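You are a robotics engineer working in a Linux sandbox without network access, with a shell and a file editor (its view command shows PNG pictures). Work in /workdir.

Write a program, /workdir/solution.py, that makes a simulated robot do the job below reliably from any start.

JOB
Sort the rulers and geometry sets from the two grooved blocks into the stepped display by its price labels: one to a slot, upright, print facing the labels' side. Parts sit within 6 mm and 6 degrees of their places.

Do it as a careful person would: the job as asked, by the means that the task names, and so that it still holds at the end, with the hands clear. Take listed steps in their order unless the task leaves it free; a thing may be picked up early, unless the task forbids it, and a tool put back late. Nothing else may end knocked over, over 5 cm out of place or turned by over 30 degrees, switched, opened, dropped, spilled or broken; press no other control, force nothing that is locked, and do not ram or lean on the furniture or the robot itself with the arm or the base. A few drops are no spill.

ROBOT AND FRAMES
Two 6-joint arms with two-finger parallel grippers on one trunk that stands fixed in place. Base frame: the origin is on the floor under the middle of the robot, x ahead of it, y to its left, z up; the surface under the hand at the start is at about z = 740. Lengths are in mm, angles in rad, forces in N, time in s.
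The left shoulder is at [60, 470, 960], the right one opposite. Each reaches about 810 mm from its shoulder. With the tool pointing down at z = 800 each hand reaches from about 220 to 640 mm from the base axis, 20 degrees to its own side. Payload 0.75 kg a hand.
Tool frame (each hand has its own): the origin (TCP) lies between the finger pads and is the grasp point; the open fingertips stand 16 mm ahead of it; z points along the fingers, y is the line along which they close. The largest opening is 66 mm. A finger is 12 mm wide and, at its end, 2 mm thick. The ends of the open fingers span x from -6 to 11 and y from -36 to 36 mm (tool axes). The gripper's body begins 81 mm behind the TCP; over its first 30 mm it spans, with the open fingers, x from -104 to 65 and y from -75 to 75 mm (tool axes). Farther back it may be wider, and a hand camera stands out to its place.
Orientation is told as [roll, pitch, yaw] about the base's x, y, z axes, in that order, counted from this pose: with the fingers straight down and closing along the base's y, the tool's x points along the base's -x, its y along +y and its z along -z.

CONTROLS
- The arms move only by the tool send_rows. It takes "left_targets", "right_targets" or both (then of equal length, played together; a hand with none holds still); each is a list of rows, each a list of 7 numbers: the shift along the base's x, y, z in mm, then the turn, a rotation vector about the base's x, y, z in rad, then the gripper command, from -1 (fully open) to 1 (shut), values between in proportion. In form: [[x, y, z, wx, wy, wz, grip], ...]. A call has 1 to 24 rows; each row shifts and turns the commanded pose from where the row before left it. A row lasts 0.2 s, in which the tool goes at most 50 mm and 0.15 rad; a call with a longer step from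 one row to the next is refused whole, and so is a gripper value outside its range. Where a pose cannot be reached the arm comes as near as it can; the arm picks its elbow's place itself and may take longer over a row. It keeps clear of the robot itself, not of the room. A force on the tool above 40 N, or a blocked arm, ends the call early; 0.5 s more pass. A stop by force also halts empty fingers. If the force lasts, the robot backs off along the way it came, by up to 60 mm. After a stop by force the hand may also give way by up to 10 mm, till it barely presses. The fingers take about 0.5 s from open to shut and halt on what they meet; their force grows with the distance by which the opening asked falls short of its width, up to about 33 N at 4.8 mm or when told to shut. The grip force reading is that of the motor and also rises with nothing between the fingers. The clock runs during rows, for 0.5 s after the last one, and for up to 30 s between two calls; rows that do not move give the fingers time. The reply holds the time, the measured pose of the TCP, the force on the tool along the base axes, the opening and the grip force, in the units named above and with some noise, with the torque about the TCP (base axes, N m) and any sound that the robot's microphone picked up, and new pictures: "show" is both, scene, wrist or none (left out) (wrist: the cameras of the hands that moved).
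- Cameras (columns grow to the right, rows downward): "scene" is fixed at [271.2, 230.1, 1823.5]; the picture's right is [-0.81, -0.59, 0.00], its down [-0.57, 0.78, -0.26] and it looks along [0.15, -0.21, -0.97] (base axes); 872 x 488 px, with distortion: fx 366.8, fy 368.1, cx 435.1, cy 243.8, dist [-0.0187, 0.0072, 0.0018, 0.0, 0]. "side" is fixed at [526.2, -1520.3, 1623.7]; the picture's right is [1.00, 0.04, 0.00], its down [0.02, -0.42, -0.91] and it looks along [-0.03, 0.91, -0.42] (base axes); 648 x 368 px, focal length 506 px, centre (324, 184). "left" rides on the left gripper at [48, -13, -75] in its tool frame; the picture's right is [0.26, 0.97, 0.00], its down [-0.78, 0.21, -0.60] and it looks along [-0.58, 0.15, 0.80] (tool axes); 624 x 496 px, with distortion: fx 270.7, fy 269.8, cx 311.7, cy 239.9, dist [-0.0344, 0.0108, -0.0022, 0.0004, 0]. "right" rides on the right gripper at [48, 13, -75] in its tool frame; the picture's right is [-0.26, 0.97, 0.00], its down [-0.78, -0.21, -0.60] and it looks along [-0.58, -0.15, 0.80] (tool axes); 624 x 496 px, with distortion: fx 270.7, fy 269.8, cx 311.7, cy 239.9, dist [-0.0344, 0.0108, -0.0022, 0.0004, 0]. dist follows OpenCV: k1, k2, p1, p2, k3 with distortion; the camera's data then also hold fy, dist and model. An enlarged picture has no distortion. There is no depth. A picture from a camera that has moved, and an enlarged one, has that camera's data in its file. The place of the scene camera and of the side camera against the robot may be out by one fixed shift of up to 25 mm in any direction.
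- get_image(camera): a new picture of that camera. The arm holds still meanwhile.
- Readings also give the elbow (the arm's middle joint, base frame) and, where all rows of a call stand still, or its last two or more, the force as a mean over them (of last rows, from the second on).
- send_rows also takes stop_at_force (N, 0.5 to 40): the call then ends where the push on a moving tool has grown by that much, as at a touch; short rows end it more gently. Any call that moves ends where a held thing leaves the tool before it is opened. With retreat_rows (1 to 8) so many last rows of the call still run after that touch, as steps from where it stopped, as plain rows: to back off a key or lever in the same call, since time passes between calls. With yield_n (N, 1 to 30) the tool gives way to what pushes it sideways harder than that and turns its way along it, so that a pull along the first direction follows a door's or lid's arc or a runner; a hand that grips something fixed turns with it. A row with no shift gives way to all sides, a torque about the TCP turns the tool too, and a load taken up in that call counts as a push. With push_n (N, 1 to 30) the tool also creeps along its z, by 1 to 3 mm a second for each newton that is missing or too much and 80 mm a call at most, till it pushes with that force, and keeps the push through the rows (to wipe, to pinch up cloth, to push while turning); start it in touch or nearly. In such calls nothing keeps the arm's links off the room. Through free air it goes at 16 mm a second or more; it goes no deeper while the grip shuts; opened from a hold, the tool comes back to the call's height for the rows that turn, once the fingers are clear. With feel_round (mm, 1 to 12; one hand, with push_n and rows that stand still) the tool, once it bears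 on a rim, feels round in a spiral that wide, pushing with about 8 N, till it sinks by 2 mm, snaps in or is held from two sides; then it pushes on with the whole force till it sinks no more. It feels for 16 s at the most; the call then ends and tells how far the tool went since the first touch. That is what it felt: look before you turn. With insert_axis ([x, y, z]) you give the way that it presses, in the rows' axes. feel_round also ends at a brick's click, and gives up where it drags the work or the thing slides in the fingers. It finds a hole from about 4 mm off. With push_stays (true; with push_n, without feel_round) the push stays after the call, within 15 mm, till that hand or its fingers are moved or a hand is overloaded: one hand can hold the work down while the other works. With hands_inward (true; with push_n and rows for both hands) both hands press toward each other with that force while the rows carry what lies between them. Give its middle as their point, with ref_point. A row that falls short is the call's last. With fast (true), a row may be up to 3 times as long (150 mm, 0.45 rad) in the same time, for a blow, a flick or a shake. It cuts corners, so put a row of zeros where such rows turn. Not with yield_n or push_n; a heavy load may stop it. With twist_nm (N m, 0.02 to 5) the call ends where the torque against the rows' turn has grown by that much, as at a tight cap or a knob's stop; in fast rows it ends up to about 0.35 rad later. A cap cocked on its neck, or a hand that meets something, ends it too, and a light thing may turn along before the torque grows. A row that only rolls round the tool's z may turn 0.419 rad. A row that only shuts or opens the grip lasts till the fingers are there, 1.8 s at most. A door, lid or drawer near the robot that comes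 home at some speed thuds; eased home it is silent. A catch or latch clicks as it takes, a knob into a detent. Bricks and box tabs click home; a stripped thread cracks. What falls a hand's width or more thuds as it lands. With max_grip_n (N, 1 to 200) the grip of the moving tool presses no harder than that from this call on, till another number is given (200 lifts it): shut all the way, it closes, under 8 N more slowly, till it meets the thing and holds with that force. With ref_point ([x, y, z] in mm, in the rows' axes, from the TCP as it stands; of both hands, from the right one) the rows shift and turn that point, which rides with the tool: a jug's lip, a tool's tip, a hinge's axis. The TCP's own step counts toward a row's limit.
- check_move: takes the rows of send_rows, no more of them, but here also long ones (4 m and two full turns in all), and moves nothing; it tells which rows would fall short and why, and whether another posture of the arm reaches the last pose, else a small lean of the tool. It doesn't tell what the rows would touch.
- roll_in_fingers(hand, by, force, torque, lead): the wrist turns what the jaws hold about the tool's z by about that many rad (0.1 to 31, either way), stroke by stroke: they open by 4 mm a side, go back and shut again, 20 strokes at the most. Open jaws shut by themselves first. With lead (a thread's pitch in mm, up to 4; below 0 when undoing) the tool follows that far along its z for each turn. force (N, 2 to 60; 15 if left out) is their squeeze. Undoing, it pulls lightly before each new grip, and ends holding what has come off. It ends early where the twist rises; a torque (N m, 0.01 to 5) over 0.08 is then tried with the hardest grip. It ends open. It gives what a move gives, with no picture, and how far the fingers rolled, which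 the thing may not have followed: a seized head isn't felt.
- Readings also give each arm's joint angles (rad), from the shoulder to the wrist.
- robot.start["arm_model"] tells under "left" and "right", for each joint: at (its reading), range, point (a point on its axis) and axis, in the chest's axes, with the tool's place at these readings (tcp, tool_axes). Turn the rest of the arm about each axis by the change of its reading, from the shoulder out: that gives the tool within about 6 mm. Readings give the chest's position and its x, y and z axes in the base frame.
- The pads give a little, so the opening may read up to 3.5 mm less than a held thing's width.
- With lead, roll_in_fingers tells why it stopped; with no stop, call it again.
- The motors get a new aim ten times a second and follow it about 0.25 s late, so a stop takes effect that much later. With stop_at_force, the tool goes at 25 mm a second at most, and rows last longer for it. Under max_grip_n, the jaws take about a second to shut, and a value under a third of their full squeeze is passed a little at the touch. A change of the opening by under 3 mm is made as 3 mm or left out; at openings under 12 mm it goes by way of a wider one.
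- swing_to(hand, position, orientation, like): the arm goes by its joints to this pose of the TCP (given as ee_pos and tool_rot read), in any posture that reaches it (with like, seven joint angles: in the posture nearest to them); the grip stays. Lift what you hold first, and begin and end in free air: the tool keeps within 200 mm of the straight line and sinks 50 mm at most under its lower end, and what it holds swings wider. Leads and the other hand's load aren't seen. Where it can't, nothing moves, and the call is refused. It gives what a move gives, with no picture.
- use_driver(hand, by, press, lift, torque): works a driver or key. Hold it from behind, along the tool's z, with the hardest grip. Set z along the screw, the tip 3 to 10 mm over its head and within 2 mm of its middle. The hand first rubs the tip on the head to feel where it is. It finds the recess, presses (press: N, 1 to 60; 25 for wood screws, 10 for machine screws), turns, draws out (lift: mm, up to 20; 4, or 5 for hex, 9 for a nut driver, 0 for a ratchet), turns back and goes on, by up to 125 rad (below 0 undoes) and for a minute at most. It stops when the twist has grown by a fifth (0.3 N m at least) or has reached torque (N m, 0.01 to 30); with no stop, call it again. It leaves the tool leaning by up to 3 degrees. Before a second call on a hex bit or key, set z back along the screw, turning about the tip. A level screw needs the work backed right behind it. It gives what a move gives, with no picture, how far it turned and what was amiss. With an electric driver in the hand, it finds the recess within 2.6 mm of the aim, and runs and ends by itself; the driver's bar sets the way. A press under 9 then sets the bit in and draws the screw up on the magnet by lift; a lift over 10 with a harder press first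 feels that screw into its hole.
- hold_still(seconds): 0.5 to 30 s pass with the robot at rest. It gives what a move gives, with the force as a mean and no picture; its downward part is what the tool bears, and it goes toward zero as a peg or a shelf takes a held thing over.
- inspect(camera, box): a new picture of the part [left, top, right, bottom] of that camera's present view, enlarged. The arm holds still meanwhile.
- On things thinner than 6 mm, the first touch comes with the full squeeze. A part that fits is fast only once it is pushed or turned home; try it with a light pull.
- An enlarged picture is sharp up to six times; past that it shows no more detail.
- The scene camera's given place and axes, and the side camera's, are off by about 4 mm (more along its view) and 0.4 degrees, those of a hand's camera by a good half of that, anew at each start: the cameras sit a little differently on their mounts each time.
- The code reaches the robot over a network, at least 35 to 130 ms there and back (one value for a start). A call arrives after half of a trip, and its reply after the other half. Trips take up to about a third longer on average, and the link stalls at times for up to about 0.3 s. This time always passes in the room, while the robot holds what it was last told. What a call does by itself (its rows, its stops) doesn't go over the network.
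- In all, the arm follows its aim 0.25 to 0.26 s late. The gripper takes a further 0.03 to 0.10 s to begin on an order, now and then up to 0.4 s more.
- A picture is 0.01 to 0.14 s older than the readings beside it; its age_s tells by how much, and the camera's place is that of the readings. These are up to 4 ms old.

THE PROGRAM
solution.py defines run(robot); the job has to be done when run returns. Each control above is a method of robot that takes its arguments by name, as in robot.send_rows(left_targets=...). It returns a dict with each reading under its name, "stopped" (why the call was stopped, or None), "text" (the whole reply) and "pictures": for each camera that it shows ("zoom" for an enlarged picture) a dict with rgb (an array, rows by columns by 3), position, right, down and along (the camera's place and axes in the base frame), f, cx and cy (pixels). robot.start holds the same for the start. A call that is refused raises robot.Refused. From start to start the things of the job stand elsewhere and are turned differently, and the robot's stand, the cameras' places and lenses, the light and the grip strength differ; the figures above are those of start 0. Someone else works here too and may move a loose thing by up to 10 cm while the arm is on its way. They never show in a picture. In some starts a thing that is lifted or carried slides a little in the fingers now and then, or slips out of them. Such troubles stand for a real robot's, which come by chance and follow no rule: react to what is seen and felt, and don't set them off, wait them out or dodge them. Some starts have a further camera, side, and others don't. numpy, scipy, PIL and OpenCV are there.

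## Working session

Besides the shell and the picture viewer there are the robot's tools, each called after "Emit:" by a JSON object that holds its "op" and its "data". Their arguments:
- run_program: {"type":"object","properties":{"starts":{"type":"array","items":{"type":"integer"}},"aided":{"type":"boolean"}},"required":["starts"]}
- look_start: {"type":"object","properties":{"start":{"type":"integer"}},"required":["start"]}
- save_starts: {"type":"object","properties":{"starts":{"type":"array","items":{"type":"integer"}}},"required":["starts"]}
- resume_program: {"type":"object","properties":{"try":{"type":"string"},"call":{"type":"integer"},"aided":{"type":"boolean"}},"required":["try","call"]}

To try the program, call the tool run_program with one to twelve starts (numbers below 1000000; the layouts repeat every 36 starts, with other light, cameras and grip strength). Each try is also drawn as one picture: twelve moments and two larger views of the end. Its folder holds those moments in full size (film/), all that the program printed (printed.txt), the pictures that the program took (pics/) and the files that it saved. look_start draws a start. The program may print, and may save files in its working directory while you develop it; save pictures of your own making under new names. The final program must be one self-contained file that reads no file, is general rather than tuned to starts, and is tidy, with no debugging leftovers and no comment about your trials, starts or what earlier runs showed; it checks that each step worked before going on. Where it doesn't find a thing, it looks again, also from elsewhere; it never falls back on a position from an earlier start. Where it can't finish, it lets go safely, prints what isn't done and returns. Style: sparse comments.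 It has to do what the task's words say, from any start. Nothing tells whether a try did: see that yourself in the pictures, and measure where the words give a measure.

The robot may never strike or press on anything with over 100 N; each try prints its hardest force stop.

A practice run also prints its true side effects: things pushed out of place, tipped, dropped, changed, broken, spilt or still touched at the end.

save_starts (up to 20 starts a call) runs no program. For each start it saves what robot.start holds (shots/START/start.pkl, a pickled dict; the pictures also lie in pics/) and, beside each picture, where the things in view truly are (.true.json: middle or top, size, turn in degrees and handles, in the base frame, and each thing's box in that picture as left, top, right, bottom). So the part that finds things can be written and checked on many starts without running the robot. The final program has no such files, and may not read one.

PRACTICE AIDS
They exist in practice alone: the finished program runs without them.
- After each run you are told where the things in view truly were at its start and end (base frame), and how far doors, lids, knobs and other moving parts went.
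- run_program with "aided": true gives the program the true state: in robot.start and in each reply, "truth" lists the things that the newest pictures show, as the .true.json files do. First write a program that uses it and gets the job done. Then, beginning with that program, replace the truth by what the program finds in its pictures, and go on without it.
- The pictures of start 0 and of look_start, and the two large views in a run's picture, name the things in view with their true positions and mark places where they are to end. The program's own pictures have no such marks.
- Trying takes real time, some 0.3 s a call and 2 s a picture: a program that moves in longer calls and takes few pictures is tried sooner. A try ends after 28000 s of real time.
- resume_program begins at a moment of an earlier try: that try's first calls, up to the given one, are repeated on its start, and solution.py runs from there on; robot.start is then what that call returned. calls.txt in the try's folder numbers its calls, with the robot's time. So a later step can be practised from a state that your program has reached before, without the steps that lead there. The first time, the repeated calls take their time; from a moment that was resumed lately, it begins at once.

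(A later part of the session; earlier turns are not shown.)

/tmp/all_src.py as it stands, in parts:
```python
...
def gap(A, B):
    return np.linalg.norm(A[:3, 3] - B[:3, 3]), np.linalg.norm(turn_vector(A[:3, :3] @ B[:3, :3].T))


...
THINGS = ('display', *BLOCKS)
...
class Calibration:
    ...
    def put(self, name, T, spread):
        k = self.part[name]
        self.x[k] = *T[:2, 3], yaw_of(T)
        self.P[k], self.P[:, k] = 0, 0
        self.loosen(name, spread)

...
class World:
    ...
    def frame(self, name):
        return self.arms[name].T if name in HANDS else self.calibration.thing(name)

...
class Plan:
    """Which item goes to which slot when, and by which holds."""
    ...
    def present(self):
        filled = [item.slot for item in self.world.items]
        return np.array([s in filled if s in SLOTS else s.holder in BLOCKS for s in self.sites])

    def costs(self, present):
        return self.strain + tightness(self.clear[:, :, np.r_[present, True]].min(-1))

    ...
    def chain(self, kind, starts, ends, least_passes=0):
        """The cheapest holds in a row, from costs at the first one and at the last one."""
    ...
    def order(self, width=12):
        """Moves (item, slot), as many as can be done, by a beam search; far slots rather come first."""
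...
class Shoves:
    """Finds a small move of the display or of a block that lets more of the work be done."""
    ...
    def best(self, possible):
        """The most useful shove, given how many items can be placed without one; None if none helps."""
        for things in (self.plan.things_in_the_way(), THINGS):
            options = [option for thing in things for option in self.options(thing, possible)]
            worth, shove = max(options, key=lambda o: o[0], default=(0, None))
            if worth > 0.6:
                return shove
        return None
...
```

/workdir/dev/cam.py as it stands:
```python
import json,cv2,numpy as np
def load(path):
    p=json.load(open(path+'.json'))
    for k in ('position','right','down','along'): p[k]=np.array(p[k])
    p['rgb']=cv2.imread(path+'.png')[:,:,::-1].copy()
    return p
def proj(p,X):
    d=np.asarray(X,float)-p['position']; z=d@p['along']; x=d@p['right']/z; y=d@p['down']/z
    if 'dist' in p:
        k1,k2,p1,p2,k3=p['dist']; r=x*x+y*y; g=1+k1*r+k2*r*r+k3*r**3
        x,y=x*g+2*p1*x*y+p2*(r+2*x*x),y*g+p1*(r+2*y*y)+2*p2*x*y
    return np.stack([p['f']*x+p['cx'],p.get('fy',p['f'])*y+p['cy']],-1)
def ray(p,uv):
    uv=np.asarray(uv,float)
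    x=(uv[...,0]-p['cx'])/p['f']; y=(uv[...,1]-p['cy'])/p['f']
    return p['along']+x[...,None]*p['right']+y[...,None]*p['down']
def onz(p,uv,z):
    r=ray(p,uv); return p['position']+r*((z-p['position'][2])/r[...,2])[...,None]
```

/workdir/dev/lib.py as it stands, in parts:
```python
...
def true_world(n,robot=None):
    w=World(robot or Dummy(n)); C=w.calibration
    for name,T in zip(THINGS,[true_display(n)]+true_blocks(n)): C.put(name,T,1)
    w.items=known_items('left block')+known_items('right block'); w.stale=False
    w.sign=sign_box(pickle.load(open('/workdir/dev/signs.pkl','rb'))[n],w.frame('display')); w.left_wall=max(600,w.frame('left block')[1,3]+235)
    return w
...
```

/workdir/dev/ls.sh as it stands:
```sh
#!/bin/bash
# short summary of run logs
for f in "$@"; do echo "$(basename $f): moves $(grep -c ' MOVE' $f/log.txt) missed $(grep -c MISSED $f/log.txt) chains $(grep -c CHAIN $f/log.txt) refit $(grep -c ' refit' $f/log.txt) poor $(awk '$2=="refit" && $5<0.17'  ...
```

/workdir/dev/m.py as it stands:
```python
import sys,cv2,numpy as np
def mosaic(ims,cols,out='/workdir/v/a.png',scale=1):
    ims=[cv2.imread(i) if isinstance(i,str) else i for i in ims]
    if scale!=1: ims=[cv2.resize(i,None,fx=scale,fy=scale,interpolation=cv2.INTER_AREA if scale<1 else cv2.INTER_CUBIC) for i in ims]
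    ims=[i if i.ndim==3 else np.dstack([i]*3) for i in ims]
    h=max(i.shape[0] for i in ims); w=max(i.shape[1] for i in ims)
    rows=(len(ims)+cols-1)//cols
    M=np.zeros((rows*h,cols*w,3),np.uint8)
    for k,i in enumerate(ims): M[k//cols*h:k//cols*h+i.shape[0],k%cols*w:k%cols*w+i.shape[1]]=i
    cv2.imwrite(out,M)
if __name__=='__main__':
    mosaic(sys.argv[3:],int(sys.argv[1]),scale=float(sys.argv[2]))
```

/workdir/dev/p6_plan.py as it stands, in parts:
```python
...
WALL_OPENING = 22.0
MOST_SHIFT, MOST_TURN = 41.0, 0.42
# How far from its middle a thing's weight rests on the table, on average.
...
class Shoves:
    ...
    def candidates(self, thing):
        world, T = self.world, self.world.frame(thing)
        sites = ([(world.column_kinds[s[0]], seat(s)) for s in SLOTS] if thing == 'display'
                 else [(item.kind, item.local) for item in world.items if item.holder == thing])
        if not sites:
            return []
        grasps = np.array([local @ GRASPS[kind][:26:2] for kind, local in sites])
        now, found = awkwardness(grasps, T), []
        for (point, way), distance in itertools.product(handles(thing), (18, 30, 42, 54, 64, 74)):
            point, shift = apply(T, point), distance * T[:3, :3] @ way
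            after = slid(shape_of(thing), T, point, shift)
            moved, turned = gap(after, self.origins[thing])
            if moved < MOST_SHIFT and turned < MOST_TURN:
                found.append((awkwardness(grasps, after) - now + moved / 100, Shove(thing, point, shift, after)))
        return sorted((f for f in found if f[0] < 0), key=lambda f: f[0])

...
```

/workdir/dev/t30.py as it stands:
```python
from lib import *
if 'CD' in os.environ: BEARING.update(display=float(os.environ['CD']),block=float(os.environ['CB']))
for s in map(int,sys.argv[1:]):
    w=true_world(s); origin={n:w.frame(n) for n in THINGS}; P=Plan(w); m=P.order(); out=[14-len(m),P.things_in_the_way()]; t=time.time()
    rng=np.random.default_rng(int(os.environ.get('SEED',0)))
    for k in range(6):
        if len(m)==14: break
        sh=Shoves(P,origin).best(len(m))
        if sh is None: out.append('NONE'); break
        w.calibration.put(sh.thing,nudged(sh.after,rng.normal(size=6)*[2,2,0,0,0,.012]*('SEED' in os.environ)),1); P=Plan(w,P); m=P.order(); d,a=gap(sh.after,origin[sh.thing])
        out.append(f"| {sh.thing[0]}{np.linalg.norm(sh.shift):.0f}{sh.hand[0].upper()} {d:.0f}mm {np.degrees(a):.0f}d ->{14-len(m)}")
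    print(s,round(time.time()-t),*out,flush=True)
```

```bash
cd /workdir/dev; cat > t37.py <<'E'
from lib import *
import lib
for s in map(int,sys.argv[1:]):
    out=[]
    for most in (26,32,37,41):
        lib.MOST_SHIFT=most
        w=true_world(s); origin={n:w.frame(n) for n in THINGS}; P=Plan(w); m=P.order(); S=Shoves(P,origin)
        sh=S.best(len(m))
        if sh is None: out.append(f'{most}: none'); continue
        w.calibration.put(sh.thing,sh.after,1); P=Plan(w,P); m=P.order(); d,a=gap(sh.after,origin[sh.thing])
        pres=P.present(); tot=0; worst=0
        for it,sl in m:
            i,j=P.sites.index(it),P.sites.index(sl); c=P.costs(pres); h=P.chain(it.kind,c[i],c[j]); x=c[j][h[-1]]+c[i][h[0]]; tot+=x; worst=max(worst,c[j][h[-1]],c[i][h[0]]); pres[[i,j]]=False,True
        out.append(f'{most}: {d:.0f}mm {np.degrees(a):.0f}d left {14-len(m)} cost {tot:.1f} worst {worst:.1f}')
    print(s,' | '.join(out),flush=True)
E
echo 19 0 1 2 3 6 8 11 14 15 | tr ' ' '\n' | OMP_NUM_THREADS=1 OPENBLAS_NUM_THREADS=1 xargs -P2 -n1 python t37.py
```

```text
19 26: 23mm 11d left 0 cost 14.7 worst 1.7 | 32: 29mm 14d left 0 cost 12.8 worst 1.9 | 37: 34mm 16d left 0 cost 11.2 worst 2.0 | 41: 39mm 19d left 0 cost 11.4 worst 1.9
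0 26: 25mm 12d left 1 cost 10.2 worst 1.7 | 32: 30mm 1d left 0 cost 15.9 worst 2.5 | 37: 34mm 13d left 0 cost 11.1 worst 1.9 | 41: 40mm 15d left 0 cost 10.7 worst 1.8
1 26: 25mm 5d left 0 cost 6.4 worst 1.2 | 32: 31mm 11d left 0 cost 8.6 worst 1.6 | 37: 36mm 6d left 0 cost 10.0 worst 1.7 | 41: 41mm 10d left 0 cost 8.6 worst 1.3
2 26: 24mm 9d left 0 cost 14.0 worst 2.6 | 32: 31mm 11d left 0 cost 15.7 worst 2.6 | 37: 33mm 14d left 0 cost 11.2 worst 2.5 | 41: 39mm 16d left 0 cost 10.0 worst 2.5
3 26: 23mm 8d left 3 cost 9.8 worst 2.2 | 32: 28mm 12d left 2 cost 10.4 worst 2.5 | 37: 32mm 16d left 2 cost 8.9 worst 2.5 | 41: 39mm 16d left 0 cost 10.6 worst 2.1
6 26: 23mm 11d left 0 cost 10.2 worst 2.2 | 32: 29mm 14d left 0 cost 8.9 worst 2.2 | 37: 34mm 16d left 0 cost 8.5 worst 2.2 | 41: 39mm 19d left 0 cost 8.2 worst 2.2
8 26: 25mm 12d left 0 cost 8.8 worst 1.4 | 32: 31mm 8d left 0 cost 9.0 worst 1.4 | 37: 34mm 16d left 0 cost 7.9 worst 2.1 | 41: 40mm 10d left 0 cost 5.7 worst 1.1
11 26: 25mm 12d left 0 cost 12.2 worst 2.2 | 32: 30mm 14d left 0 cost 13.4 worst 2.0 | 37: 34mm 16d left 0 cost 10.3 worst 1.9 | 41: 40mm 10d left 0 cost 8.7 worst 1.5
14 26: 23mm 11d left 0 cost 8.6 worst 1.5 | 32: 28mm 14d left 0 cost 8.0 worst 1.7 | 37: 34mm 13d left 0 cost 8.2 worst 1.3 | 41: 40mm 15d left 0 cost 5.8 worst 0.9
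15 26: 24mm 11d left 0 cost 13.3 worst 1.6 | 32: 29mm 14d left 0 cost 10.5 worst 1.6 | 37: 34mm 16d left 0 cost 13.8 worst 1.9 | 41: 34mm 16d left 0 cost 13.8 worst 1.9
```

```bash
cd /workdir/dev; sed -i 's/MOST_SHIFT, MOST_TURN = 41.0, 0.42/MOST_SHIFT, MOST_TURN = 45.0, 0.43/; s/if moved < MOST_SHIFT and turned < MOST_TURN:/if moved + distance \/ 10 < MOST_SHIFT and turned < MOST_TURN:/' p6_plan.py; for k in 1 2 3 4 5 6; do echo $k; done | OMP_NUM_THREADS=1 OPENBLAS_NUM_THREADS=1 xargs -P2 -I{} env SEED={} python t30.py 3 0
```

```text
3 18 4 ['display'] | d74R 32mm 16d ->2 | d18L 43mm 19d ->0
3 19 4 ['display'] | d74R 32mm 16d ->3 | d30L 42mm 21d ->0
0 14 3 ['display'] | d64L 37mm 13d ->0
0 15 3 ['display'] | d64L 37mm 13d ->0
3 20 4 ['display'] | d74R 32mm 16d ->2 | d30L 42mm 22d ->0
3 20 4 ['display'] | d74R 32mm 16d ->1 | d18L 41mm 20d ->0
0 11 3 ['display'] | d64L 37mm 13d ->0
0 11 3 ['display'] | d64L 37mm 13d ->0
3 14 4 ['display'] | d74R 32mm 16d ->1 | d30L 42mm 23d ->0
3 15 4 ['display'] | d74R 32mm 16d ->3 | d18L 42mm 16d ->0
0 9 3 ['display'] | d64L 37mm 13d ->0
0 15 3 ['display'] | d64L 37mm 13d ->0
```

Emit:
{"op": "run_program", "data": {"starts": [39,44,47,50,51,42,72,74,56,57,60,61], "aided": true}}

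```text
start 39: the program ran to its end; ended at 1809 s after 1171 calls; force stops 1, the hardest at 40 N; side effects: none; picture: runs/018_start39/film.png
truly, at the start (base frame, mm): stepped display middle [574.0, 115.0, 788.0], turned 59.0 degrees; long ruler middle [685.0, -233.0, 867.0], turned -113.0 degrees; short ruler middle [633.0, -218.0, 842.0], turned -113.0 degrees; long ruler middle [591.0, -320.0, 867.0], turned -113.0 degrees; short ruler middle [496.0, -273.0, 842.0], turned 67.0 degrees; violet ruler middle [531.0, -191.0, 848.0], turned -113.0 degrees; geometry set middle [643.0, -319.0, 855.0], turned -113.0 degrees; long ruler middle [581.0, 462.0, 867.0], turned -87.0 degrees; short ruler middle [529.0, 429.0, 842.0], turned -87.0 degrees; violet ruler middle [576.0, 542.0, 848.0], turned -87.0 degrees; geometry set middle [571.0, -224.0, 855.0], turned 67.0 degrees; long ruler middle [526.0, 534.0, 867.0], turned 93.0 degrees; short ruler middle [420.0, 524.0, 842.0], turned -87.0 degrees; violet ruler middle [425.0, 429.0, 848.0], turned 93.0 degrees; geometry set middle [474.0, 447.0, 855.0], turned -87.0 degrees; grooved block middle [581.0, -256.0, 762.0], turned -113.0 degrees
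truly, at the end (base frame, mm): stepped display middle [547.0, 142.0, 788.0], turned 34.0 degrees; long ruler middle [441.0, 48.0, 881.0], turned 34.0 degrees; short ruler middle [482.0, 124.0, 871.0], turned 34.0 degrees; long ruler middle [466.0, 14.0, 866.0], turned 35.0 degrees; short ruler middle [528.0, 56.0, 841.0], turned 34.0 degrees; violet ruler middle [545.0, 167.0, 877.0], turned 34.0 degrees; geometry set middle [656.0, 189.0, 869.0], turned 34.0 degrees; long ruler middle [394.0, 116.0, 911.0], turned 34.0 degrees; short ruler middle [458.0, 158.0, 886.0], turned 34.0 degrees; violet ruler middle [520.0, 201.0, 892.0], turned 34.0 degrees; geometry set middle [630.0, 225.0, 884.0], turned 34.0 degrees; long ruler middle [417.0, 83.0, 896.0], turned 34.0 degrees; short ruler middle [506.0, 89.0, 856.0], turned 35.0 degrees; violet ruler middle [568.0, 132.0, 862.0], turned 34.0 degrees; geometry set middle [607.0, 260.0, 899.0], turned 35.0 degrees
14 of 14 slots are filled.

start 44: the program ran to its end; ended at 871 s after 313 calls; force stops 6, the hardest at 40 N; side effects: none; picture: runs/018_start44/film.png
truly, at the start (base frame, mm): stepped display middle [539.0, 59.0, 788.0], turned -98.0 degrees; long ruler middle [665.0, -269.0, 867.0], turned -120.0 degrees; short ruler middle [615.0, -249.0, 842.0], turned -120.0 degrees; long ruler middle [562.0, -345.0, 867.0], turned -120.0 degrees; short ruler middle [472.0, -288.0, 842.0], turned 60.0 degrees; violet ruler middle [518.0, -210.0, 848.0], turned -120.0 degrees; geometry set middle [614.0, -350.0, 855.0], turned -120.0 degrees; long ruler middle [561.0, 343.0, 867.0], turned -94.0 degrees; short ruler middle [505.0, 317.0, 842.0], turned -94.0 degrees; violet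 ruler middle [565.0, 423.0, 848.0], turned -94.0 degrees; geometry set middle [553.0, -247.0, 855.0], turned 60.0 degrees; long ruler middle [515.0, 421.0, 867.0], turned 86.0 degrees; short ruler middle [409.0, 424.0, 842.0], turned -94.0 degrees; violet ruler middle [402.0, 329.0, 848.0], turned 86.0 degrees; geometry set middle [452.0, 340.0, 855.0], turned -94.0 degrees; grooved block middle [477.0, 369.0, 762.0], turned -94.0 degrees
truly, at the end (base frame, mm): stepped display middle [450.0, 92.0, 812.0], turned -75.0 degrees; long ruler middle [665.0, -269.0, 867.0], turned -120.0 degrees; short ruler middle [615.0, -249.0, 842.0], turned -120.0 degrees; long ruler middle [562.0, -345.0, 867.0], turned -120.0 degrees; short ruler middle [472.0, -288.0, 842.0], turned 60.0 degrees; violet ruler middle [518.0, -210.0, 848.0], turned -120.0 degrees; geometry set middle [614.0, -350.0, 855.0], turned -120.0 degrees; long ruler middle [561.0, 343.0, 867.0], turned -94.0 degrees; short ruler middle [505.0, 317.0, 842.0], turned -94.0 degrees; violet ruler middle [565.0, 423.0, 848.0], turned -94.0 degrees; geometry set middle [553.0, -247.0, 855.0], turned 60.0 degrees; long ruler middle [515.0, 421.0, 867.0], turned 86.0 degrees; short ruler middle [409.0, 424.0, 842.0], turned -94.0 degrees; violet ruler middle [402.0, 329.0, 848.0], turned 86.0 degrees; geometry set middle [452.0, 341.0, 855.0], turned -94.0 degrees
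Giving up: the display was not found again
Not done: no long ruler in step 1 of its column.
Not done: no long ruler in step 2 of its column.
Not done: no long ruler in step 3 of its column.
Not done: no long ruler in step 4 of its column.
Not done: no short ruler in step 1 of its column.
Not done: no short ruler in step 2 of its column.
Not done: no short ruler in step 3 of its column.
Not done: no short ruler in step 4 of its column.
Not done: no violet ruler in step 2 of its column.
Not done: no violet ruler in step 3 of its column.
Not done: no violet ruler in step 4 of its column.
Not done: no geometry set in step 2 of its column.
Not done: no geometry set in step 3 of its column.
Not done: no geometry set in step 4 of its column.
0 of 14 slots are filled.

start 47: the program ran to its end; ended at 1475 s after 897 calls; force stops 0; side effects: none; picture: runs/018_start47/film.png
truly, at the start (base frame, mm): stepped display middle [529.0, 67.0, 788.0], turned -104.0 degrees; long ruler middle [543.0, -217.0, 867.0], turned -74.0 degrees; short ruler middle [493.0, -238.0, 842.0], turned -74.0 degrees; long ruler middle [525.0, -343.0, 867.0], turned -74.0 degrees; short ruler middle [422.0, -368.0, 842.0], turned 106.0 degrees; violet ruler middle [397.0, -281.0, 848.0], turned -74.0 degrees; geometry set middle [565.0, -310.0, 855.0], turned -74.0 degrees; long ruler middle [494.0, 391.0, 867.0], turned -105.0 degrees; short ruler middle [435.0, 375.0, 842.0], turned -105.0 degrees; violet ruler middle [513.0, 468.0, 848.0], turned -105.0 degrees; geometry set middle [449.0, -282.0, 855.0], turned 106.0 degrees; long ruler middle [463.0, 476.0, 867.0], turned 75.0 degrees; short ruler middle [359.0, 499.0, 842.0], turned -105.0 degrees; violet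 ruler middle [336.0, 406.0, 848.0], turned 75.0 degrees; geometry set middle [387.0, 409.0, 855.0], turned -105.0 degrees; header board middle [490.0, -856.0, 871.0], turned -82.0 degrees
truly, at the end (base frame, mm): stepped display middle [490.0, 77.0, 788.0], turned -88.0 degrees; long ruler middle [507.0, 217.0, 896.0], turned -88.0 degrees; short ruler middle [425.0, 139.0, 841.0], turned -88.0 degrees; long ruler middle [552.0, 219.0, 911.0], turned -88.0 degrees; short ruler middle [467.0, 142.0, 856.0], turned -88.0 degrees; violet ruler middle [511.0, 66.0, 877.0], turned -88.0 degrees; geometry set middle [557.0, -36.0, 899.0], turned -88.0 degrees; long ruler middle [462.0, 217.0, 881.0], turned -88.0 degrees; short ruler middle [551.0, 144.0, 886.0], turned -88.0 degrees; violet ruler middle [468.0, 65.0, 862.0], turned -88.0 degrees; geometry set middle [516.0, -37.0, 884.0], turned -88.0 degrees; long ruler middle [421.0, 215.0, 866.0], turned -88.0 degrees; short ruler middle [509.0, 142.0, 871.0], turned -88.0 degrees; violet ruler middle [552.0, 68.0, 892.0], turned -88.0 degrees; geometry set middle [473.0, -38.0, 869.0], turned -88.0 degrees
14 of 14 slots are filled.

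start 50: the program ran to its end; ended at 1546 s after 1043 calls; force stops 4, the hardest at 40 N; side effects: none; picture: runs/018_start50/film.png
truly, at the start (base frame, mm): stepped display middle [563.0, 65.0, 788.0], turned -101.0 degrees; long ruler middle [624.0, -217.0, 867.0], turned -95.0 degrees; short ruler middle [569.0, -219.0, 842.0], turned -95.0 degrees; long ruler middle [561.0, -329.0, 867.0], turned -95.0 degrees; short ruler middle [456.0, -314.0, 842.0], turned 85.0 degrees; violet ruler middle [465.0, -225.0, 848.0], turned -95.0 degrees; geometry set middle [611.0, -312.0, 855.0], turned -95.0 degrees; long ruler middle [551.0, 364.0, 867.0], turned -100.0 degrees; short ruler middle [492.0, 344.0, 842.0], turned -100.0 degrees; violet ruler middle [563.0, 443.0, 848.0], turned -100.0 degrees; geometry set middle [512.0, -244.0, 855.0], turned 85.0 degrees; long ruler middle [513.0, 447.0, 867.0], turned 80.0 degrees; short ruler middle [408.0, 461.0, 842.0], turned -100.0 degrees; violet ruler middle [391.0, 367.0, 848.0], turned 80.0 degrees; geometry set middle [442.0, 373.0, 855.0], turned -100.0 degrees; grooved block middle [532.0, -271.0, 762.0], turned -95.0 degrees
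truly, at the end (base frame, mm): stepped display middle [503.0, 85.0, 788.0], turned -82.0 degrees; long ruler middle [417.0, 213.0, 866.0], turned -82.0 degrees; short ruler middle [429.0, 139.0, 841.0], turned -82.0 degrees; long ruler middle [503.0, 225.0, 896.0], turned -82.0 degrees; short ruler middle [514.0, 152.0, 871.0], turned -82.0 degrees; violet ruler middle [564.0, 82.0, 892.0], turned -82.0 degrees; geometry set middle [540.0, -26.0, 884.0], turned -82.0 degrees; long ruler middle [463.0, 221.0, 881.0], turned -82.0 degrees; short ruler middle [471.0, 145.0, 856.0], turned -82.0 degrees; violet ruler middle [523.0, 75.0, 877.0], turned -82.0 degrees; geometry set middle [582.0, -21.0, 899.0], turned -82.0 degrees; long ruler middle [545.0, 232.0, 911.0], turned -82.0 degrees; short ruler middle [556.0, 158.0, 886.0], turned -82.0 degrees; violet ruler middle [486.0, 71.0, 862.0], turned -82.0 degrees; geometry set middle [499.0, -33.0, 869.0], turned -82.0 degrees
14 of 14 slots are filled.

start 51: the program ran to its end; ended at 1445 s after 886 calls; force stops 12, the hardest at 40 N; side effects: none; picture: runs/018_start51/film.png
truly, at the start (base frame, mm): stepped display middle [441.0, 10.0, 788.0], turned -129.0 degrees; long ruler middle [569.0, -252.0, 867.0], turned -90.0 degrees; short ruler middle [515.0, -259.0, 842.0], turned -90.0 degrees; long ruler middle [517.0, -369.0, 867.0], turned -90.0 degrees; short ruler middle [411.0, -364.0, 842.0], turned 90.0 degrees; violet ruler middle [412.0, -274.0, 848.0], turned -90.0 degrees; geometry set middle [565.0, -348.0, 855.0], turned -90.0 degrees; long ruler middle [591.0, 394.0, 867.0], turned -61.0 degrees; short ruler middle [559.0, 342.0, 842.0], turned -61.0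 degrees; violet ruler middle [551.0, 463.0, 848.0], turned -61.0 degrees; geometry set middle [461.0, -289.0, 855.0], turned 90.0 degrees; long ruler middle [510.0, 435.0, 867.0], turned 119.0 degrees; short ruler middle [419.0, 379.0, 842.0], turned -61.0 degrees; violet ruler middle [466.0, 296.0, 848.0], turned 119.0 degrees; geometry set middle [501.0, 333.0, 855.0], turned -61.0 degrees; header board middle [490.0, -907.0, 871.0], turned -82.0 degrees
truly, at the end (base frame, mm): stepped display middle [306.0, 47.0, 788.0], turned -85.0 degrees; long ruler middle [231.0, 182.0, 866.0], turned -85.0 degrees; short ruler middle [279.0, 109.0, 856.0], turned -86.0 degrees; long ruler middle [313.0, 187.0, 896.0], turned -85.0 degrees; short ruler middle [238.0, 106.0, 841.0], turned -85.0 degrees; violet ruler middle [327.0, 36.0, 877.0], turned -85.0 degrees; geometry set middle [294.0, -71.0, 869.0], turned -85.0 degrees; long ruler middle [276.0, 186.0, 881.0], turned -85.0 degrees; short ruler middle [321.0, 113.0, 871.0], turned -85.0 degrees; violet ruler middle [372.0, 41.0, 892.0], turned -85.0 degrees; geometry set middle [335.0, -66.0, 884.0], turned -85.0 degrees; long ruler middle [357.0, 193.0, 911.0], turned -85.0 degrees; short ruler middle [363.0, 117.0, 886.0], turned -85.0 degrees; violet ruler middle [287.0, 35.0, 862.0], turned -85.0 degrees; geometry set middle [378.0, -63.0, 899.0], turned -85.0 degrees
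14 of 14 slots are filled.

start 42: the program ran to its end; ended at 1667 s after 1022 calls; force stops 0; side effects: none; picture: runs/018_start42/film.png
truly, at the start (base frame, mm): stepped display middle [502.0, 71.0, 788.0], turned 24.0 degrees; long ruler middle [597.0, -156.0, 867.0], turned -69.0 degrees; short ruler middle [550.0, -182.0, 842.0], turned -69.0 degrees; long ruler middle [591.0, -284.0, 867.0], turned -69.0 degrees; short ruler middle [491.0, -318.0, 842.0], turned 111.0 degrees; violet ruler middle [459.0, -234.0, 848.0], turned -69.0 degrees; geometry set middle [628.0, -247.0, 855.0], turned -69.0 degrees; long ruler middle [669.0, 430.0, 867.0], turned -55.0 degrees; short ruler middle [642.0, 375.0, 842.0], turned -55.0 degrees; violet ruler middle [622.0, 495.0, 848.0], turned -55.0 degrees; geometry set middle [510.0, -230.0, 855.0], turned 111.0 degrees; long ruler middle [583.0, 462.0, 867.0], turned 125.0 degrees; short ruler middle [499.0, 397.0, 842.0], turned -55.0 degrees; violet ruler middle [554.0, 320.0, 848.0], turned 125.0 degrees; geometry set middle [586.0, 360.0, 855.0], turned -55.0 degrees; grooved block middle [540.0, -245.0, 762.0], turned -69.0 degrees
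truly, at the end (base frame, mm): stepped display middle [502.0, 71.0, 788.0], turned 24.0 degrees; long ruler middle [367.0, 31.0, 896.0], turned 24.0 degrees; short ruler middle [434.0, 64.0, 871.0], turned 24.0 degrees; long ruler middle [382.0, -2.0, 881.0], turned 24.0 degrees; short ruler middle [469.0, -13.0, 841.0], turned 24.0 degrees; violet ruler middle [521.0, 56.0, 862.0], turned 24.0 degrees; geometry set middle [599.0, 137.0, 884.0], turned 24.0 degrees; long ruler middle [348.0, 74.0, 911.0], turned 24.0 degrees; short ruler middle [416.0, 104.0, 886.0], turned 24.0 degrees; violet ruler middle [488.0, 131.0, 892.0], turned 24.0 degrees; geometry set middle [617.0, 99.0, 869.0], turned 24.0 degrees; long ruler middle [399.0, -44.0, 866.0], turned 24.0 degrees; short ruler middle [452.0, 26.0, 856.0], turned 24.0 degrees; violet ruler middle [503.0, 97.0, 877.0], turned 24.0 degrees; geometry set middle [582.0, 175.0, 899.0], turned 24.0 degrees
14 of 14 slots are filled.

start 72: the program ran to its end; ended at 1471 s after 963 calls; force stops 7, the hardest at 40 N; side effects: none; picture: runs/018_start72/film.png
truly, at the start (base frame, mm): stepped display middle [573.0, 28.0, 788.0], turned -88.0 degrees; long ruler middle [521.0, -232.0, 867.0], turned -65.0 degrees; short ruler middle [475.0, -261.0, 842.0], turned -65.0 degrees; long ruler middle [523.0, -360.0, 867.0], turned -65.0 degrees; short ruler middle [425.0, -400.0, 842.0], turned 115.0 degrees; violet ruler middle [387.0, -318.0, 848.0], turned -65.0 degrees; geometry set middle [557.0, -321.0, 855.0], turned -65.0 degrees; long ruler middle [497.0, 335.0, 867.0], turned -85.0 degrees; short ruler middle [445.0, 301.0, 842.0], turned -85.0 degrees; violet ruler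 middle [488.0, 415.0, 848.0], turned -85.0 degrees; geometry set middle [438.0, -311.0, 855.0], turned 115.0 degrees; long ruler middle [438.0, 405.0, 867.0], turned 95.0 degrees; short ruler middle [333.0, 391.0, 842.0], turned -85.0 degrees; violet ruler middle [342.0, 297.0, 848.0], turned 95.0 degrees; geometry set middle [389.0, 316.0, 855.0], turned -85.0 degrees; grooved block middle [469.0, -325.0, 762.0], turned -65.0 degrees
truly, at the end (base frame, mm): stepped display middle [485.0, 47.0, 788.0], turned -67.0 degrees; long ruler middle [487.0, 201.0, 911.0], turned -67.0 degrees; short ruler middle [400.0, 79.0, 841.0], turned -67.0 degrees; long ruler middle [372.0, 150.0, 866.0], turned -67.0 degrees; short ruler middle [440.0, 98.0, 856.0], turned -67.0 degrees; violet ruler middle [547.0, 60.0, 892.0], turned -67.0 degrees; geometry set middle [549.0, -51.0, 884.0], turned -66.0 degrees; long ruler middle [448.0, 184.0, 896.0], turned -67.0 degrees; short ruler middle [478.0, 114.0, 871.0], turned -67.0 degrees; violet ruler middle [508.0, 44.0, 877.0], turned -67.0 degrees; geometry set middle [588.0, -35.0, 899.0], turned -66.0 degrees; long ruler middle [412.0, 169.0, 881.0], turned -67.0 degrees; short ruler middle [517.0, 131.0, 886.0], turned -67.0 degrees; violet ruler middle [469.0, 28.0, 862.0], turned -67.0 degrees; geometry set middle [510.0, -68.0, 869.0], turned -67.0 degrees
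14 of 14 slots are filled.

start 74: the program ran to its end; ended at 2047 s after 1351 calls; force stops 15, the hardest at 40 N; side effects: none; picture: runs/018_start74/film.png
truly, at the start (base frame, mm): stepped display middle [557.0, 18.0, 788.0], turned 68.0 degrees; long ruler middle [593.0, -266.0, 867.0], turned -92.0 degrees; short ruler middle [539.0, -270.0, 842.0], turned -92.0 degrees; long ruler middle [536.0, -380.0, 867.0], turned -92.0 degrees; short ruler middle [431.0, -371.0, 842.0], turned 88.0 degrees; violet ruler middle [435.0, -281.0, 848.0], turned -92.0 degrees; geometry set middle [585.0, -361.0, 855.0], turned -92.0 degrees; long ruler middle [633.0, 317.0, 867.0], turned -119.0 degrees; short ruler middle [571.0, 317.0, 842.0], turned -119.0 degrees; violet ruler middle [669.0, 389.0, 848.0], turned -119.0 degrees; geometry set middle [483.0, -298.0, 855.0], turned 88.0 degrees; long ruler middle [623.0, 408.0, 867.0], turned 61.0 degrees; short ruler middle [527.0, 454.0, 842.0], turned -119.0 degrees; violet ruler middle [482.0, 371.0, 848.0], turned 61.0 degrees; geometry set middle [532.0, 360.0, 855.0], turned -119.0 degrees; grooved block middle [504.0, -324.0, 762.0], turned -92.0 degrees
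truly, at the end (base frame, mm): stepped display middle [557.0, 18.0, 788.0], turned 68.0 degrees; long ruler middle [522.0, -120.0, 881.0], turned 68.0 degrees; short ruler middle [512.0, -33.0, 871.0], turned 68.0 degrees; long ruler middle [561.0, -136.0, 866.0], turned 68.0 degrees; short ruler middle [551.0, -49.0, 856.0], turned 67.0 degrees; violet ruler middle [541.0, 37.0, 877.0], turned 68.0 degrees; geometry set middle [543.0, 149.0, 899.0], turned 68.0 degrees; long ruler middle [484.0, -103.0, 896.0], turned 68.0 degrees; short ruler middle [475.0, -19.0, 886.0], turned 68.0 degrees; violet ruler middle [502.0, 52.0, 892.0], turned 68.0 degrees; geometry set middle [583.0, 131.0, 884.0], turned 68.0 degrees; long ruler middle [445.0, -87.0, 911.0], turned 68.0 degrees; short ruler middle [590.0, -66.0, 841.0], turned 68.0 degrees; violet ruler middle [581.0, 20.0, 862.0], turned 68.0 degrees; geometry set middle [622.0, 116.0, 869.0], turned 68.0 degrees
14 of 14 slots are filled.

start 56: the program ran to its end; ended at 2494 s after 1359 calls; force stops 0; side effects: none; picture: runs/018_start56/film.png
truly, at the start (base frame, mm): stepped display middle [485.0, 67.0, 788.0], turned -87.0 degrees; long ruler middle [576.0, -205.0, 867.0], turned -93.0 degrees; short ruler middle [522.0, -208.0, 842.0], turned -93.0 degrees; long ruler middle [517.0, -318.0, 867.0], turned -93.0 degrees; short ruler middle [412.0, -307.0, 842.0], turned 87.0 degrees; violet ruler middle [418.0, -217.0, 848.0], turned -93.0 degrees; geometry set middle [566.0, -300.0, 855.0], turned -93.0 degrees; long ruler middle [484.0, 440.0, 867.0], turned -75.0 degrees; short ruler middle [440.0, 397.0, 842.0], turned -75.0 degrees; violet ruler middle [462.0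, 517.0, 848.0], turned -75.0 degrees; geometry set middle [466.0, -235.0, 855.0], turned 87.0 degrees; long ruler middle [415.0, 499.0, 867.0], turned 105.0 degrees; short ruler middle [314.0, 467.0, 842.0], turned -75.0 degrees; violet ruler middle [338.0, 376.0, 848.0], turned 105.0 degrees; geometry set middle [382.0, 403.0, 855.0], turned -75.0 degrees; header board middle [440.0, -857.0, 871.0], turned -82.0 degrees
truly, at the end (base frame, mm): stepped display middle [485.0, 67.0, 788.0], turned -87.0 degrees; long ruler middle [496.0, 207.0, 896.0], turned -87.0 degrees; short ruler middle [459.0, 130.0, 856.0], turned -87.0 degrees; long ruler middle [413.0, 202.0, 866.0], turned -86.0 degrees; short ruler middle [501.0, 132.0, 871.0], turned -87.0 degrees; violet ruler middle [548.0, 59.0, 892.0], turned -87.0 degrees; geometry set middle [554.0, -46.0, 899.0], turned -87.0 degrees; long ruler middle [455.0, 206.0, 881.0], turned -86.0 degrees; short ruler middle [420.0, 128.0, 841.0], turned -87.0 degrees; violet ruler middle [464.0, 54.0, 862.0], turned -87.0 degrees; geometry set middle [471.0, -51.0, 869.0], turned -87.0 degrees; long ruler middle [539.0, 211.0, 911.0], turned -87.0 degrees; short ruler middle [543.0, 135.0, 886.0], turned -86.0 degrees; violet ruler middle [496.0, 56.0, 921.0], turned -87.0 degrees; geometry set middle [512.0, -47.0, 884.0], turned -87.0 degrees
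Not done: one violet ruler was left on the table.
Not done: no violet ruler in step 3 of its column.
13 of 14 slots are filled.

start 57: the program ran to its end; ended at 1213 s after 427 calls; force stops 0; side effects: none; picture: runs/018_start57/film.png
truly, at the start (base frame, mm): stepped display middle [503.0, 67.0, 788.0], turned 77.0 degrees; long ruler middle [553.0, -203.0, 867.0], turned -85.0 degrees; short ruler middle [500.0, -215.0, 842.0], turned -85.0 degrees; long ruler middle [512.0, -325.0, 867.0], turned -85.0 degrees; short ruler middle [406.0, -330.0, 842.0], turned 95.0 degrees; violet ruler middle [398.0, -240.0, 848.0], turned -85.0 degrees; geometry set middle [558.0, -299.0, 855.0], turned -85.0 degrees; long ruler middle [599.0, 483.0, 867.0], turned -54.0 degrees; short ruler middle [573.0, 427.0, 842.0], turned -54.0 degrees; violet ruler middle [551.0, 547.0, 848.0], turned -54.0 degrees; geometry set middle [449.0, -250.0, 855.0], turned 95.0 degrees; long ruler middle [513.0, 513.0, 867.0], turned 126.0 degrees; short ruler middle [430.0, 447.0, 842.0], turned -54.0 degrees; violet ruler middle [486.0, 370.0, 848.0], turned 126.0 degrees; geometry set middle [517.0, 411.0, 855.0], turned -54.0 degrees; header board middle [490.0, -857.0, 871.0], turned -82.0 degrees
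truly, at the end (base frame, mm): stepped display middle [503.0, 67.0, 788.0], turned 77.0 degrees; long ruler middle [553.0, -203.0, 867.0], turned -85.0 degrees; short ruler middle [500.0, -215.0, 842.0], turned -85.0 degrees; long ruler middle [512.0, -325.0, 867.0], turned -85.0 degrees; short ruler middle [406.0, -330.0, 842.0], turned 95.0 degrees; violet ruler middle [398.0, -240.0, 848.0], turned -85.0 degrees; geometry set middle [558.0, -299.0, 855.0], turned -85.0 degrees; long ruler middle [599.0, 483.0, 867.0], turned -54.0 degrees; short ruler middle [573.0, 427.0, 842.0], turned -54.0 degrees; violet ruler middle [551.0, 547.0, 848.0], turned -54.0 degrees; geometry set middle [449.0, -250.0, 855.0], turned 95.0 degrees; long ruler middle [513.0, 513.0, 867.0], turned 126.0 degrees; short ruler middle [430.0, 447.0, 842.0], turned -54.0 degrees; violet ruler middle [486.0, 370.0, 848.0], turned 126.0 degrees; geometry set middle [517.0, 411.0, 855.0], turned -54.0 degrees; grooved block middle [473.0, -273.0, 762.0], turned -85.0 degrees
Giving up: the right arm has no free way back
Not done: no long ruler in step 1 of its column.
Not done: no long ruler in step 2 of its column.
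Not done: no long ruler in step 3 of its column.
Not done: no long ruler in step 4 of its column.
Not done: no short ruler in step 1 of its column.
Not done: no short ruler in step 2 of its column.
Not done: no short ruler in step 3 of its column.
Not done: no short ruler in step 4 of its column.
Not done: no violet ruler in step 2 of its column.
Not done: no violet ruler in step 3 of its column.
Not done: no violet ruler in step 4 of its column.
Not done: no geometry set in step 2 of its column.
Not done: no geometry set in step 3 of its column.
Not done: no geometry set in step 4 of its column.
0 of 14 slots are filled.

start 60: the simulator could not run this start; take another

start 61: the program ran to its end; ended at 1473 s after 910 calls; force stops 0; side effects: none; picture: runs/018_start61/film.png
truly, at the start (base frame, mm): stepped display middle [493.0, 27.0, 788.0], turned -87.0 degrees; long ruler middle [603.0, -322.0, 867.0], turned -108.0 degrees; short ruler middle [550.0, -312.0, 842.0], turned -108.0 degrees; long ruler middle [518.0, -417.0, 867.0], turned -108.0 degrees; short ruler middle [418.0, -380.0, 842.0], turned 72.0 degrees; violet ruler middle [447.0, -294.0, 848.0], turned -108.0 degrees; geometry set middle [569.0, -412.0, 855.0], turned -108.0 degrees; long ruler middle [568.0, 330.0, 867.0], turned -93.0 degrees; short ruler middle [513.0, 303.0, 842.0], turned -93.0 degrees; violet ruler middle [571.0, 410.0, 848.0], turned -93.0 degrees; geometry set middle [489.0, -324.0, 855.0], turned 72.0 degrees; long ruler middle [521.0, 408.0, 867.0], turned 87.0 degrees; short ruler middle [414.0, 409.0, 842.0], turned -93.0 degrees; violet ruler middle [410.0, 314.0, 848.0], turned 87.0 degrees; geometry set middle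 [459.0, 326.0, 855.0], turned -93.0 degrees; side panel middle [422.0, -930.0, 809.0], turned 8.0 degrees
truly, at the end (base frame, mm): stepped display middle [493.0, 27.0, 788.0], turned -87.0 degrees; long ruler middle [506.0, 168.0, 896.0], turned -85.0 degrees; short ruler middle [552.0, 96.0, 886.0], turned -87.0 degrees; long ruler middle [422.0, 163.0, 866.0], turned -87.0 degrees; short ruler middle [469.0, 90.0, 856.0], turned -87.0 degrees; violet ruler middle [515.0, 18.0, 877.0], turned -87.0 degrees; geometry set middle [518.0, -87.0, 884.0], turned -87.0 degrees; long ruler middle [546.0, 170.0, 911.0], turned -87.0 degrees; short ruler middle [426.0, 88.0, 841.0], turned -87.0 degrees; violet ruler middle [470.0, 15.0, 862.0], turned -87.0 degrees; geometry set middle [479.0, -90.0, 869.0], turned -86.0 degrees; long ruler middle [462.0, 166.0, 881.0], turned -87.0 degrees; short ruler middle [510.0, 93.0, 871.0], turned -87.0 degrees; violet ruler middle [556.0, 20.0, 892.0], turned -87.0 degrees; geometry set middle [562.0, -84.0, 899.0], turned -87.0 degrees
14 of 14 slots are filled.
```

```bash
cd /workdir/dev; ./ls.sh ../runs/018_*; for s in 44 50 51 72; do echo == $s; grep -h 'SHOVE\|RELOC\|TROUBLE\|PLAN\|STOPPED\|wall' ../runs/018_start$s/log.txt | cut -c1-200 | head -24; done
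```

```text
018_start39: moves 14 missed 9 chains 32 refit 72 poor 0 nomatch 0 faces 35 shoves 2 trouble 0 stop 2
018_start42: moves 14 missed 2 chains 29 refit 62 poor 0 nomatch 0 faces 32 shoves 1 trouble 1 stop 0
018_start44: moves 0 missed 0 chains 0 refit 0 poor 0 nomatch 0 faces 0 shoves 1 trouble 15 stop 6
018_start47: moves 14 missed 1 chains 28 refit 58 poor 0 nomatch 0 faces 29 shoves 1 trouble 0 stop 0
018_start50: moves 14 missed 8 chains 28 refit 66 poor 0 nomatch 1 faces 29 shoves 1 trouble 0 stop 4
018_start51: moves 14 missed 3 chains 28 refit 60 poor 0 nomatch 2 faces 29 shoves 1 trouble 2 stop 12
018_start56: moves 16 missed 11 chains 51 refit 78 poor 1 nomatch 1 faces 39 shoves 0 trouble 24 stop 0
018_start57: moves 0 missed 0 chains 0 refit 0 poor 0 nomatch 1 faces 0 shoves 0 trouble 15 stop 0
018_start61: moves 14 missed 7 chains 28 refit 66 poor 1 nomatch 0 faces 31 shoves 0 trouble 0 stop 0
018_start72: moves 14 missed 3 chains 28 refit 60 poor 1 nomatch 0 faces 30 shoves 1 trouble 1 stop 7
018_start74: moves 14 missed 14 chains 37 refit 98 poor 1 nomatch 0 faces 59 shoves 0 trouble 0 stop 15
== 44
81 PLAN 11 14
81 SHOVE display left [569.8 195.8 812. ] [-73.2  11.    0. ] [-33.7   6.9   0.    0.    0.   16.2]
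99 wall 18.8
121 STOPPED stopped in row 1 (left hand): the force on the tool passed its limit at 40 N (the readings are from after the stop); the commanded pose is now the measured one [ 1.6  1.5 -4.2] 21.7
123 STOPPED stopped in row 1 (left hand): the force on the tool passed its limit at 40 N (the readings are from after the stop); the commanded pose is now the measured one [-4.3  5.3 -5.2] 21.9
125 STOPPED stopped in row 2 (left hand): the force on the tool passed its limit at 40 N (the readings are from after the stop); the commanded pose is now the measured one [ 1.7 -1.4 -4.2] 21.9
126 STOPPED stopped in row 5 (left hand): the force on the tool passed its limit at 40 N (the readings are from after the stop); the commanded pose is now the measured one [-15.8  10.   -8.4] 22.0
127 STOPPED stopped in row 4 (left hand): the force on the tool passed its limit at 40 N (the readings are from after the stop); the commanded pose is now the measured one [-15.2  12.2 -11.6] 22.0
128 STOPPED stopped in row 4 (left hand): the force on the tool passed its limit at 40 N (the readings are from after the stop); the commanded pose is now the measured one [-16.4  10.6  -9.3] 22.0
128 TROUBLE Trouble('the left arm is held up') 
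143 TROUBLE Trouble('the display was not found again') 
156 TROUBLE Trouble('the display was not found again') 
169 TROUBLE Trouble('the display was not found again') 
182 TROUBLE Trouble('the display was not found again') 
195 TROUBLE Trouble('the display was not found again') 
208 TROUBLE Trouble('the display was not found again') 
221 TROUBLE Trouble('the display was not found again') 
234 TROUBLE Trouble('the display was not found again') 
247 TROUBLE Trouble('the display was not found again') 
260 TROUBLE Trouble('the display was not found again') 
273 TROUBLE Trouble('the display was not found again') 
286 TROUBLE Trouble('the display was not found again') 
299 TROUBLE Trouble('the display was not found again') 
312 TROUBLE Trouble('the display was not found again') 
== 50
81 PLAN 9 14
81 SHOVE display left [559.9 204.8 797. ] [-62.8  12.4   0. ] [-29.7  16.6   0.    0.    0.   13.3]
99 wall 18.9
118 STOPPED stopped in row 1 (left hand): the force on the tool passed its limit at 40 N (the readings are from after the stop); the commanded pose is now the measured one [ 2.7 -1.  -5.3] 21.8
120 STOPPED stopped in row 1 (left hand): the force on the tool passed its limit at 40 N (the readings are from after the stop); the commanded pose is now the measured one [ 2.9 -1.4 -3.6] 21.6
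122 STOPPED stopped in row 4 (left hand): the force on the tool passed its limit at 40 N (the readings are from after the stop); the commanded pose is now the measured one [ 2.  -2.5 -5.9] 21.8
123 STOPPED stopped in row 5 (left hand): the force on the tool passed its limit at 40 N (the readings are from after the stop); the commanded pose is now the measured one [-10.2   6.3  -0.7] 21.6
125 RELOCATED display [-30.1   4.6  -0.2   0.    0.    5.3]
125 PLAN 14 14
== 51
107 PLAN 13 14
107 SHOVE display left [499.3 137.6 797. ] [-70.9  21.1   0. ] [-32.7   7.5   0.    0.    0.   16.1]
121 wall 18.7
140 STOPPED stopped in row 2 (left hand): the force on the tool passed its limit at 40 N (the readings are from after the stop); the commanded pose is now the measured one [ 2.3 -1.5 -5.5] 21.8
142 STOPPED stopped in row 1 (left hand): the force on the tool passed its limit at 40 N (the readings are from after the stop); the commanded pose is now the measured one [ 1.6 -1.6 -4.1] 21.8
144 STOPPED stopped in row 1 (left hand): the force on the tool passed its limit at 40 N (the readings are from after the stop); the commanded pose is now the measured one [ 1.9 -2.2 -4.5] 21.8
145 STOPPED stopped in row 5 (left hand): the force on the tool passed its limit at 40 N (the readings are from after the stop); the commanded pose is now the measured one [-11.8   7.8  -8.6] 22.1
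146 STOPPED stopped in row 4 (left hand): the force on the tool passed its limit at 40 N (the readings are from after the stop); the commanded pose is now the measured one [-13.6  10.7  -6.7] 21.8
147 STOPPED stopped in row 4 (left hand): the force on the tool passed its limit at 40 N (the readings are from after the stop); the commanded pose is now the measured one [-13.6  12.1  -5.1] 21.6
147 TROUBLE Trouble('the left arm is held up') 
150 STOPPED stopped in row 5 (left hand): the force on the tool passed its limit at 40 N (the readings are from after the stop); the commanded pose is now the measured one [ 0.7  1.6 -4.3] 22.1
151 STOPPED stopped in row 4 (left hand): the force on the tool passed its limit at 40 N (the readings are from after the stop); the commanded pose is now the measured one [ 0.4 -1.3 -6.8] 22.1
152 STOPPED stopped in row 4 (left hand): the force on the tool passed its limit at 40 N (the readings are from after the stop); the commanded pose is now the measured one [-11.7  12.6  -9.3] 22.1
153 STOPPED stopped in row 4 (left hand): the force on the tool passed its limit at 40 N (the readings are from after the stop); the commanded pose is now the measured one [-10.6  11.8  -7.6] 22.3
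153 TROUBLE Trouble('the left arm is held up') 
156 STOPPED stopped in row 5 (left hand): the force on the tool passed its limit at 40 N (the readings are from after the stop); the commanded pose is now the measured one [-0.3  0.  -4.2] 22.1
157 STOPPED stopped in row 4 (left hand): the force on the tool passed its limit at 40 N (the readings are from after the stop); the commanded pose is now the measured one [-10.4  15.3  -9.1] 22.1
160 RELOCATED display [-101.2   32.9   -0.2    0.     0.    27.3]
162 PLAN 14 14
== 72
77 PLAN 10 14
77 SHOVE display left [578.7 163.2 812. ] [-74.   -1.5   0. ] [-34.4   1.1   0.    0.    0.   16.2]
94 wall 18.6
114 STOPPED stopped in row 2 (left hand): the force on the tool passed its limit at 40 N (the readings are from after the stop); the commanded pose is now the measured one [ 3.4 -1.  -4.1] 21.7
116 STOPPED stopped in row 1 (left hand): the force on the tool passed its limit at 40 N (the readings are from after the stop); the commanded pose is now the measured one [ 4.6 -3.  -4.6] 22.0
117 STOPPED stopped in row 1 (left hand): the force on the tool passed its limit at 40 N (the readings are from after the stop); the commanded pose is now the measured one [-2.4  1.3 -4.7] 22.0
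118 STOPPED stopped in row 1 (left hand): the force on the tool passed its limit at 40 N (the readings are from after the stop); the commanded pose is now the measured one [-3.1  2.  -1.1] 22.0
119 STOPPED stopped in row 5 (left hand): the force on the tool passed its limit at 40 N (the readings are from after the stop); the commanded pose is now the measured one [-9.8  4.4 -9.3] 21.7
119 TROUBLE Trouble('the left arm is held up') 
122 STOPPED stopped in row 6 (left hand): the force on the tool passed its limit at 40 N (the readings are from after the stop); the commanded pose is now the measured one [ 2.   2.4 -3.9] 22.0
123 STOPPED stopped in row 4 (left hand): the force on the tool passed its limit at 40 N (the readings are from after the stop); the commanded pose is now the measured one [-18.7  10.9 -10.3] 22.0
126 RELOCATED display [-53.4  20.1  -0.4   0.    0.    5.4]
126 PLAN 14 14
```

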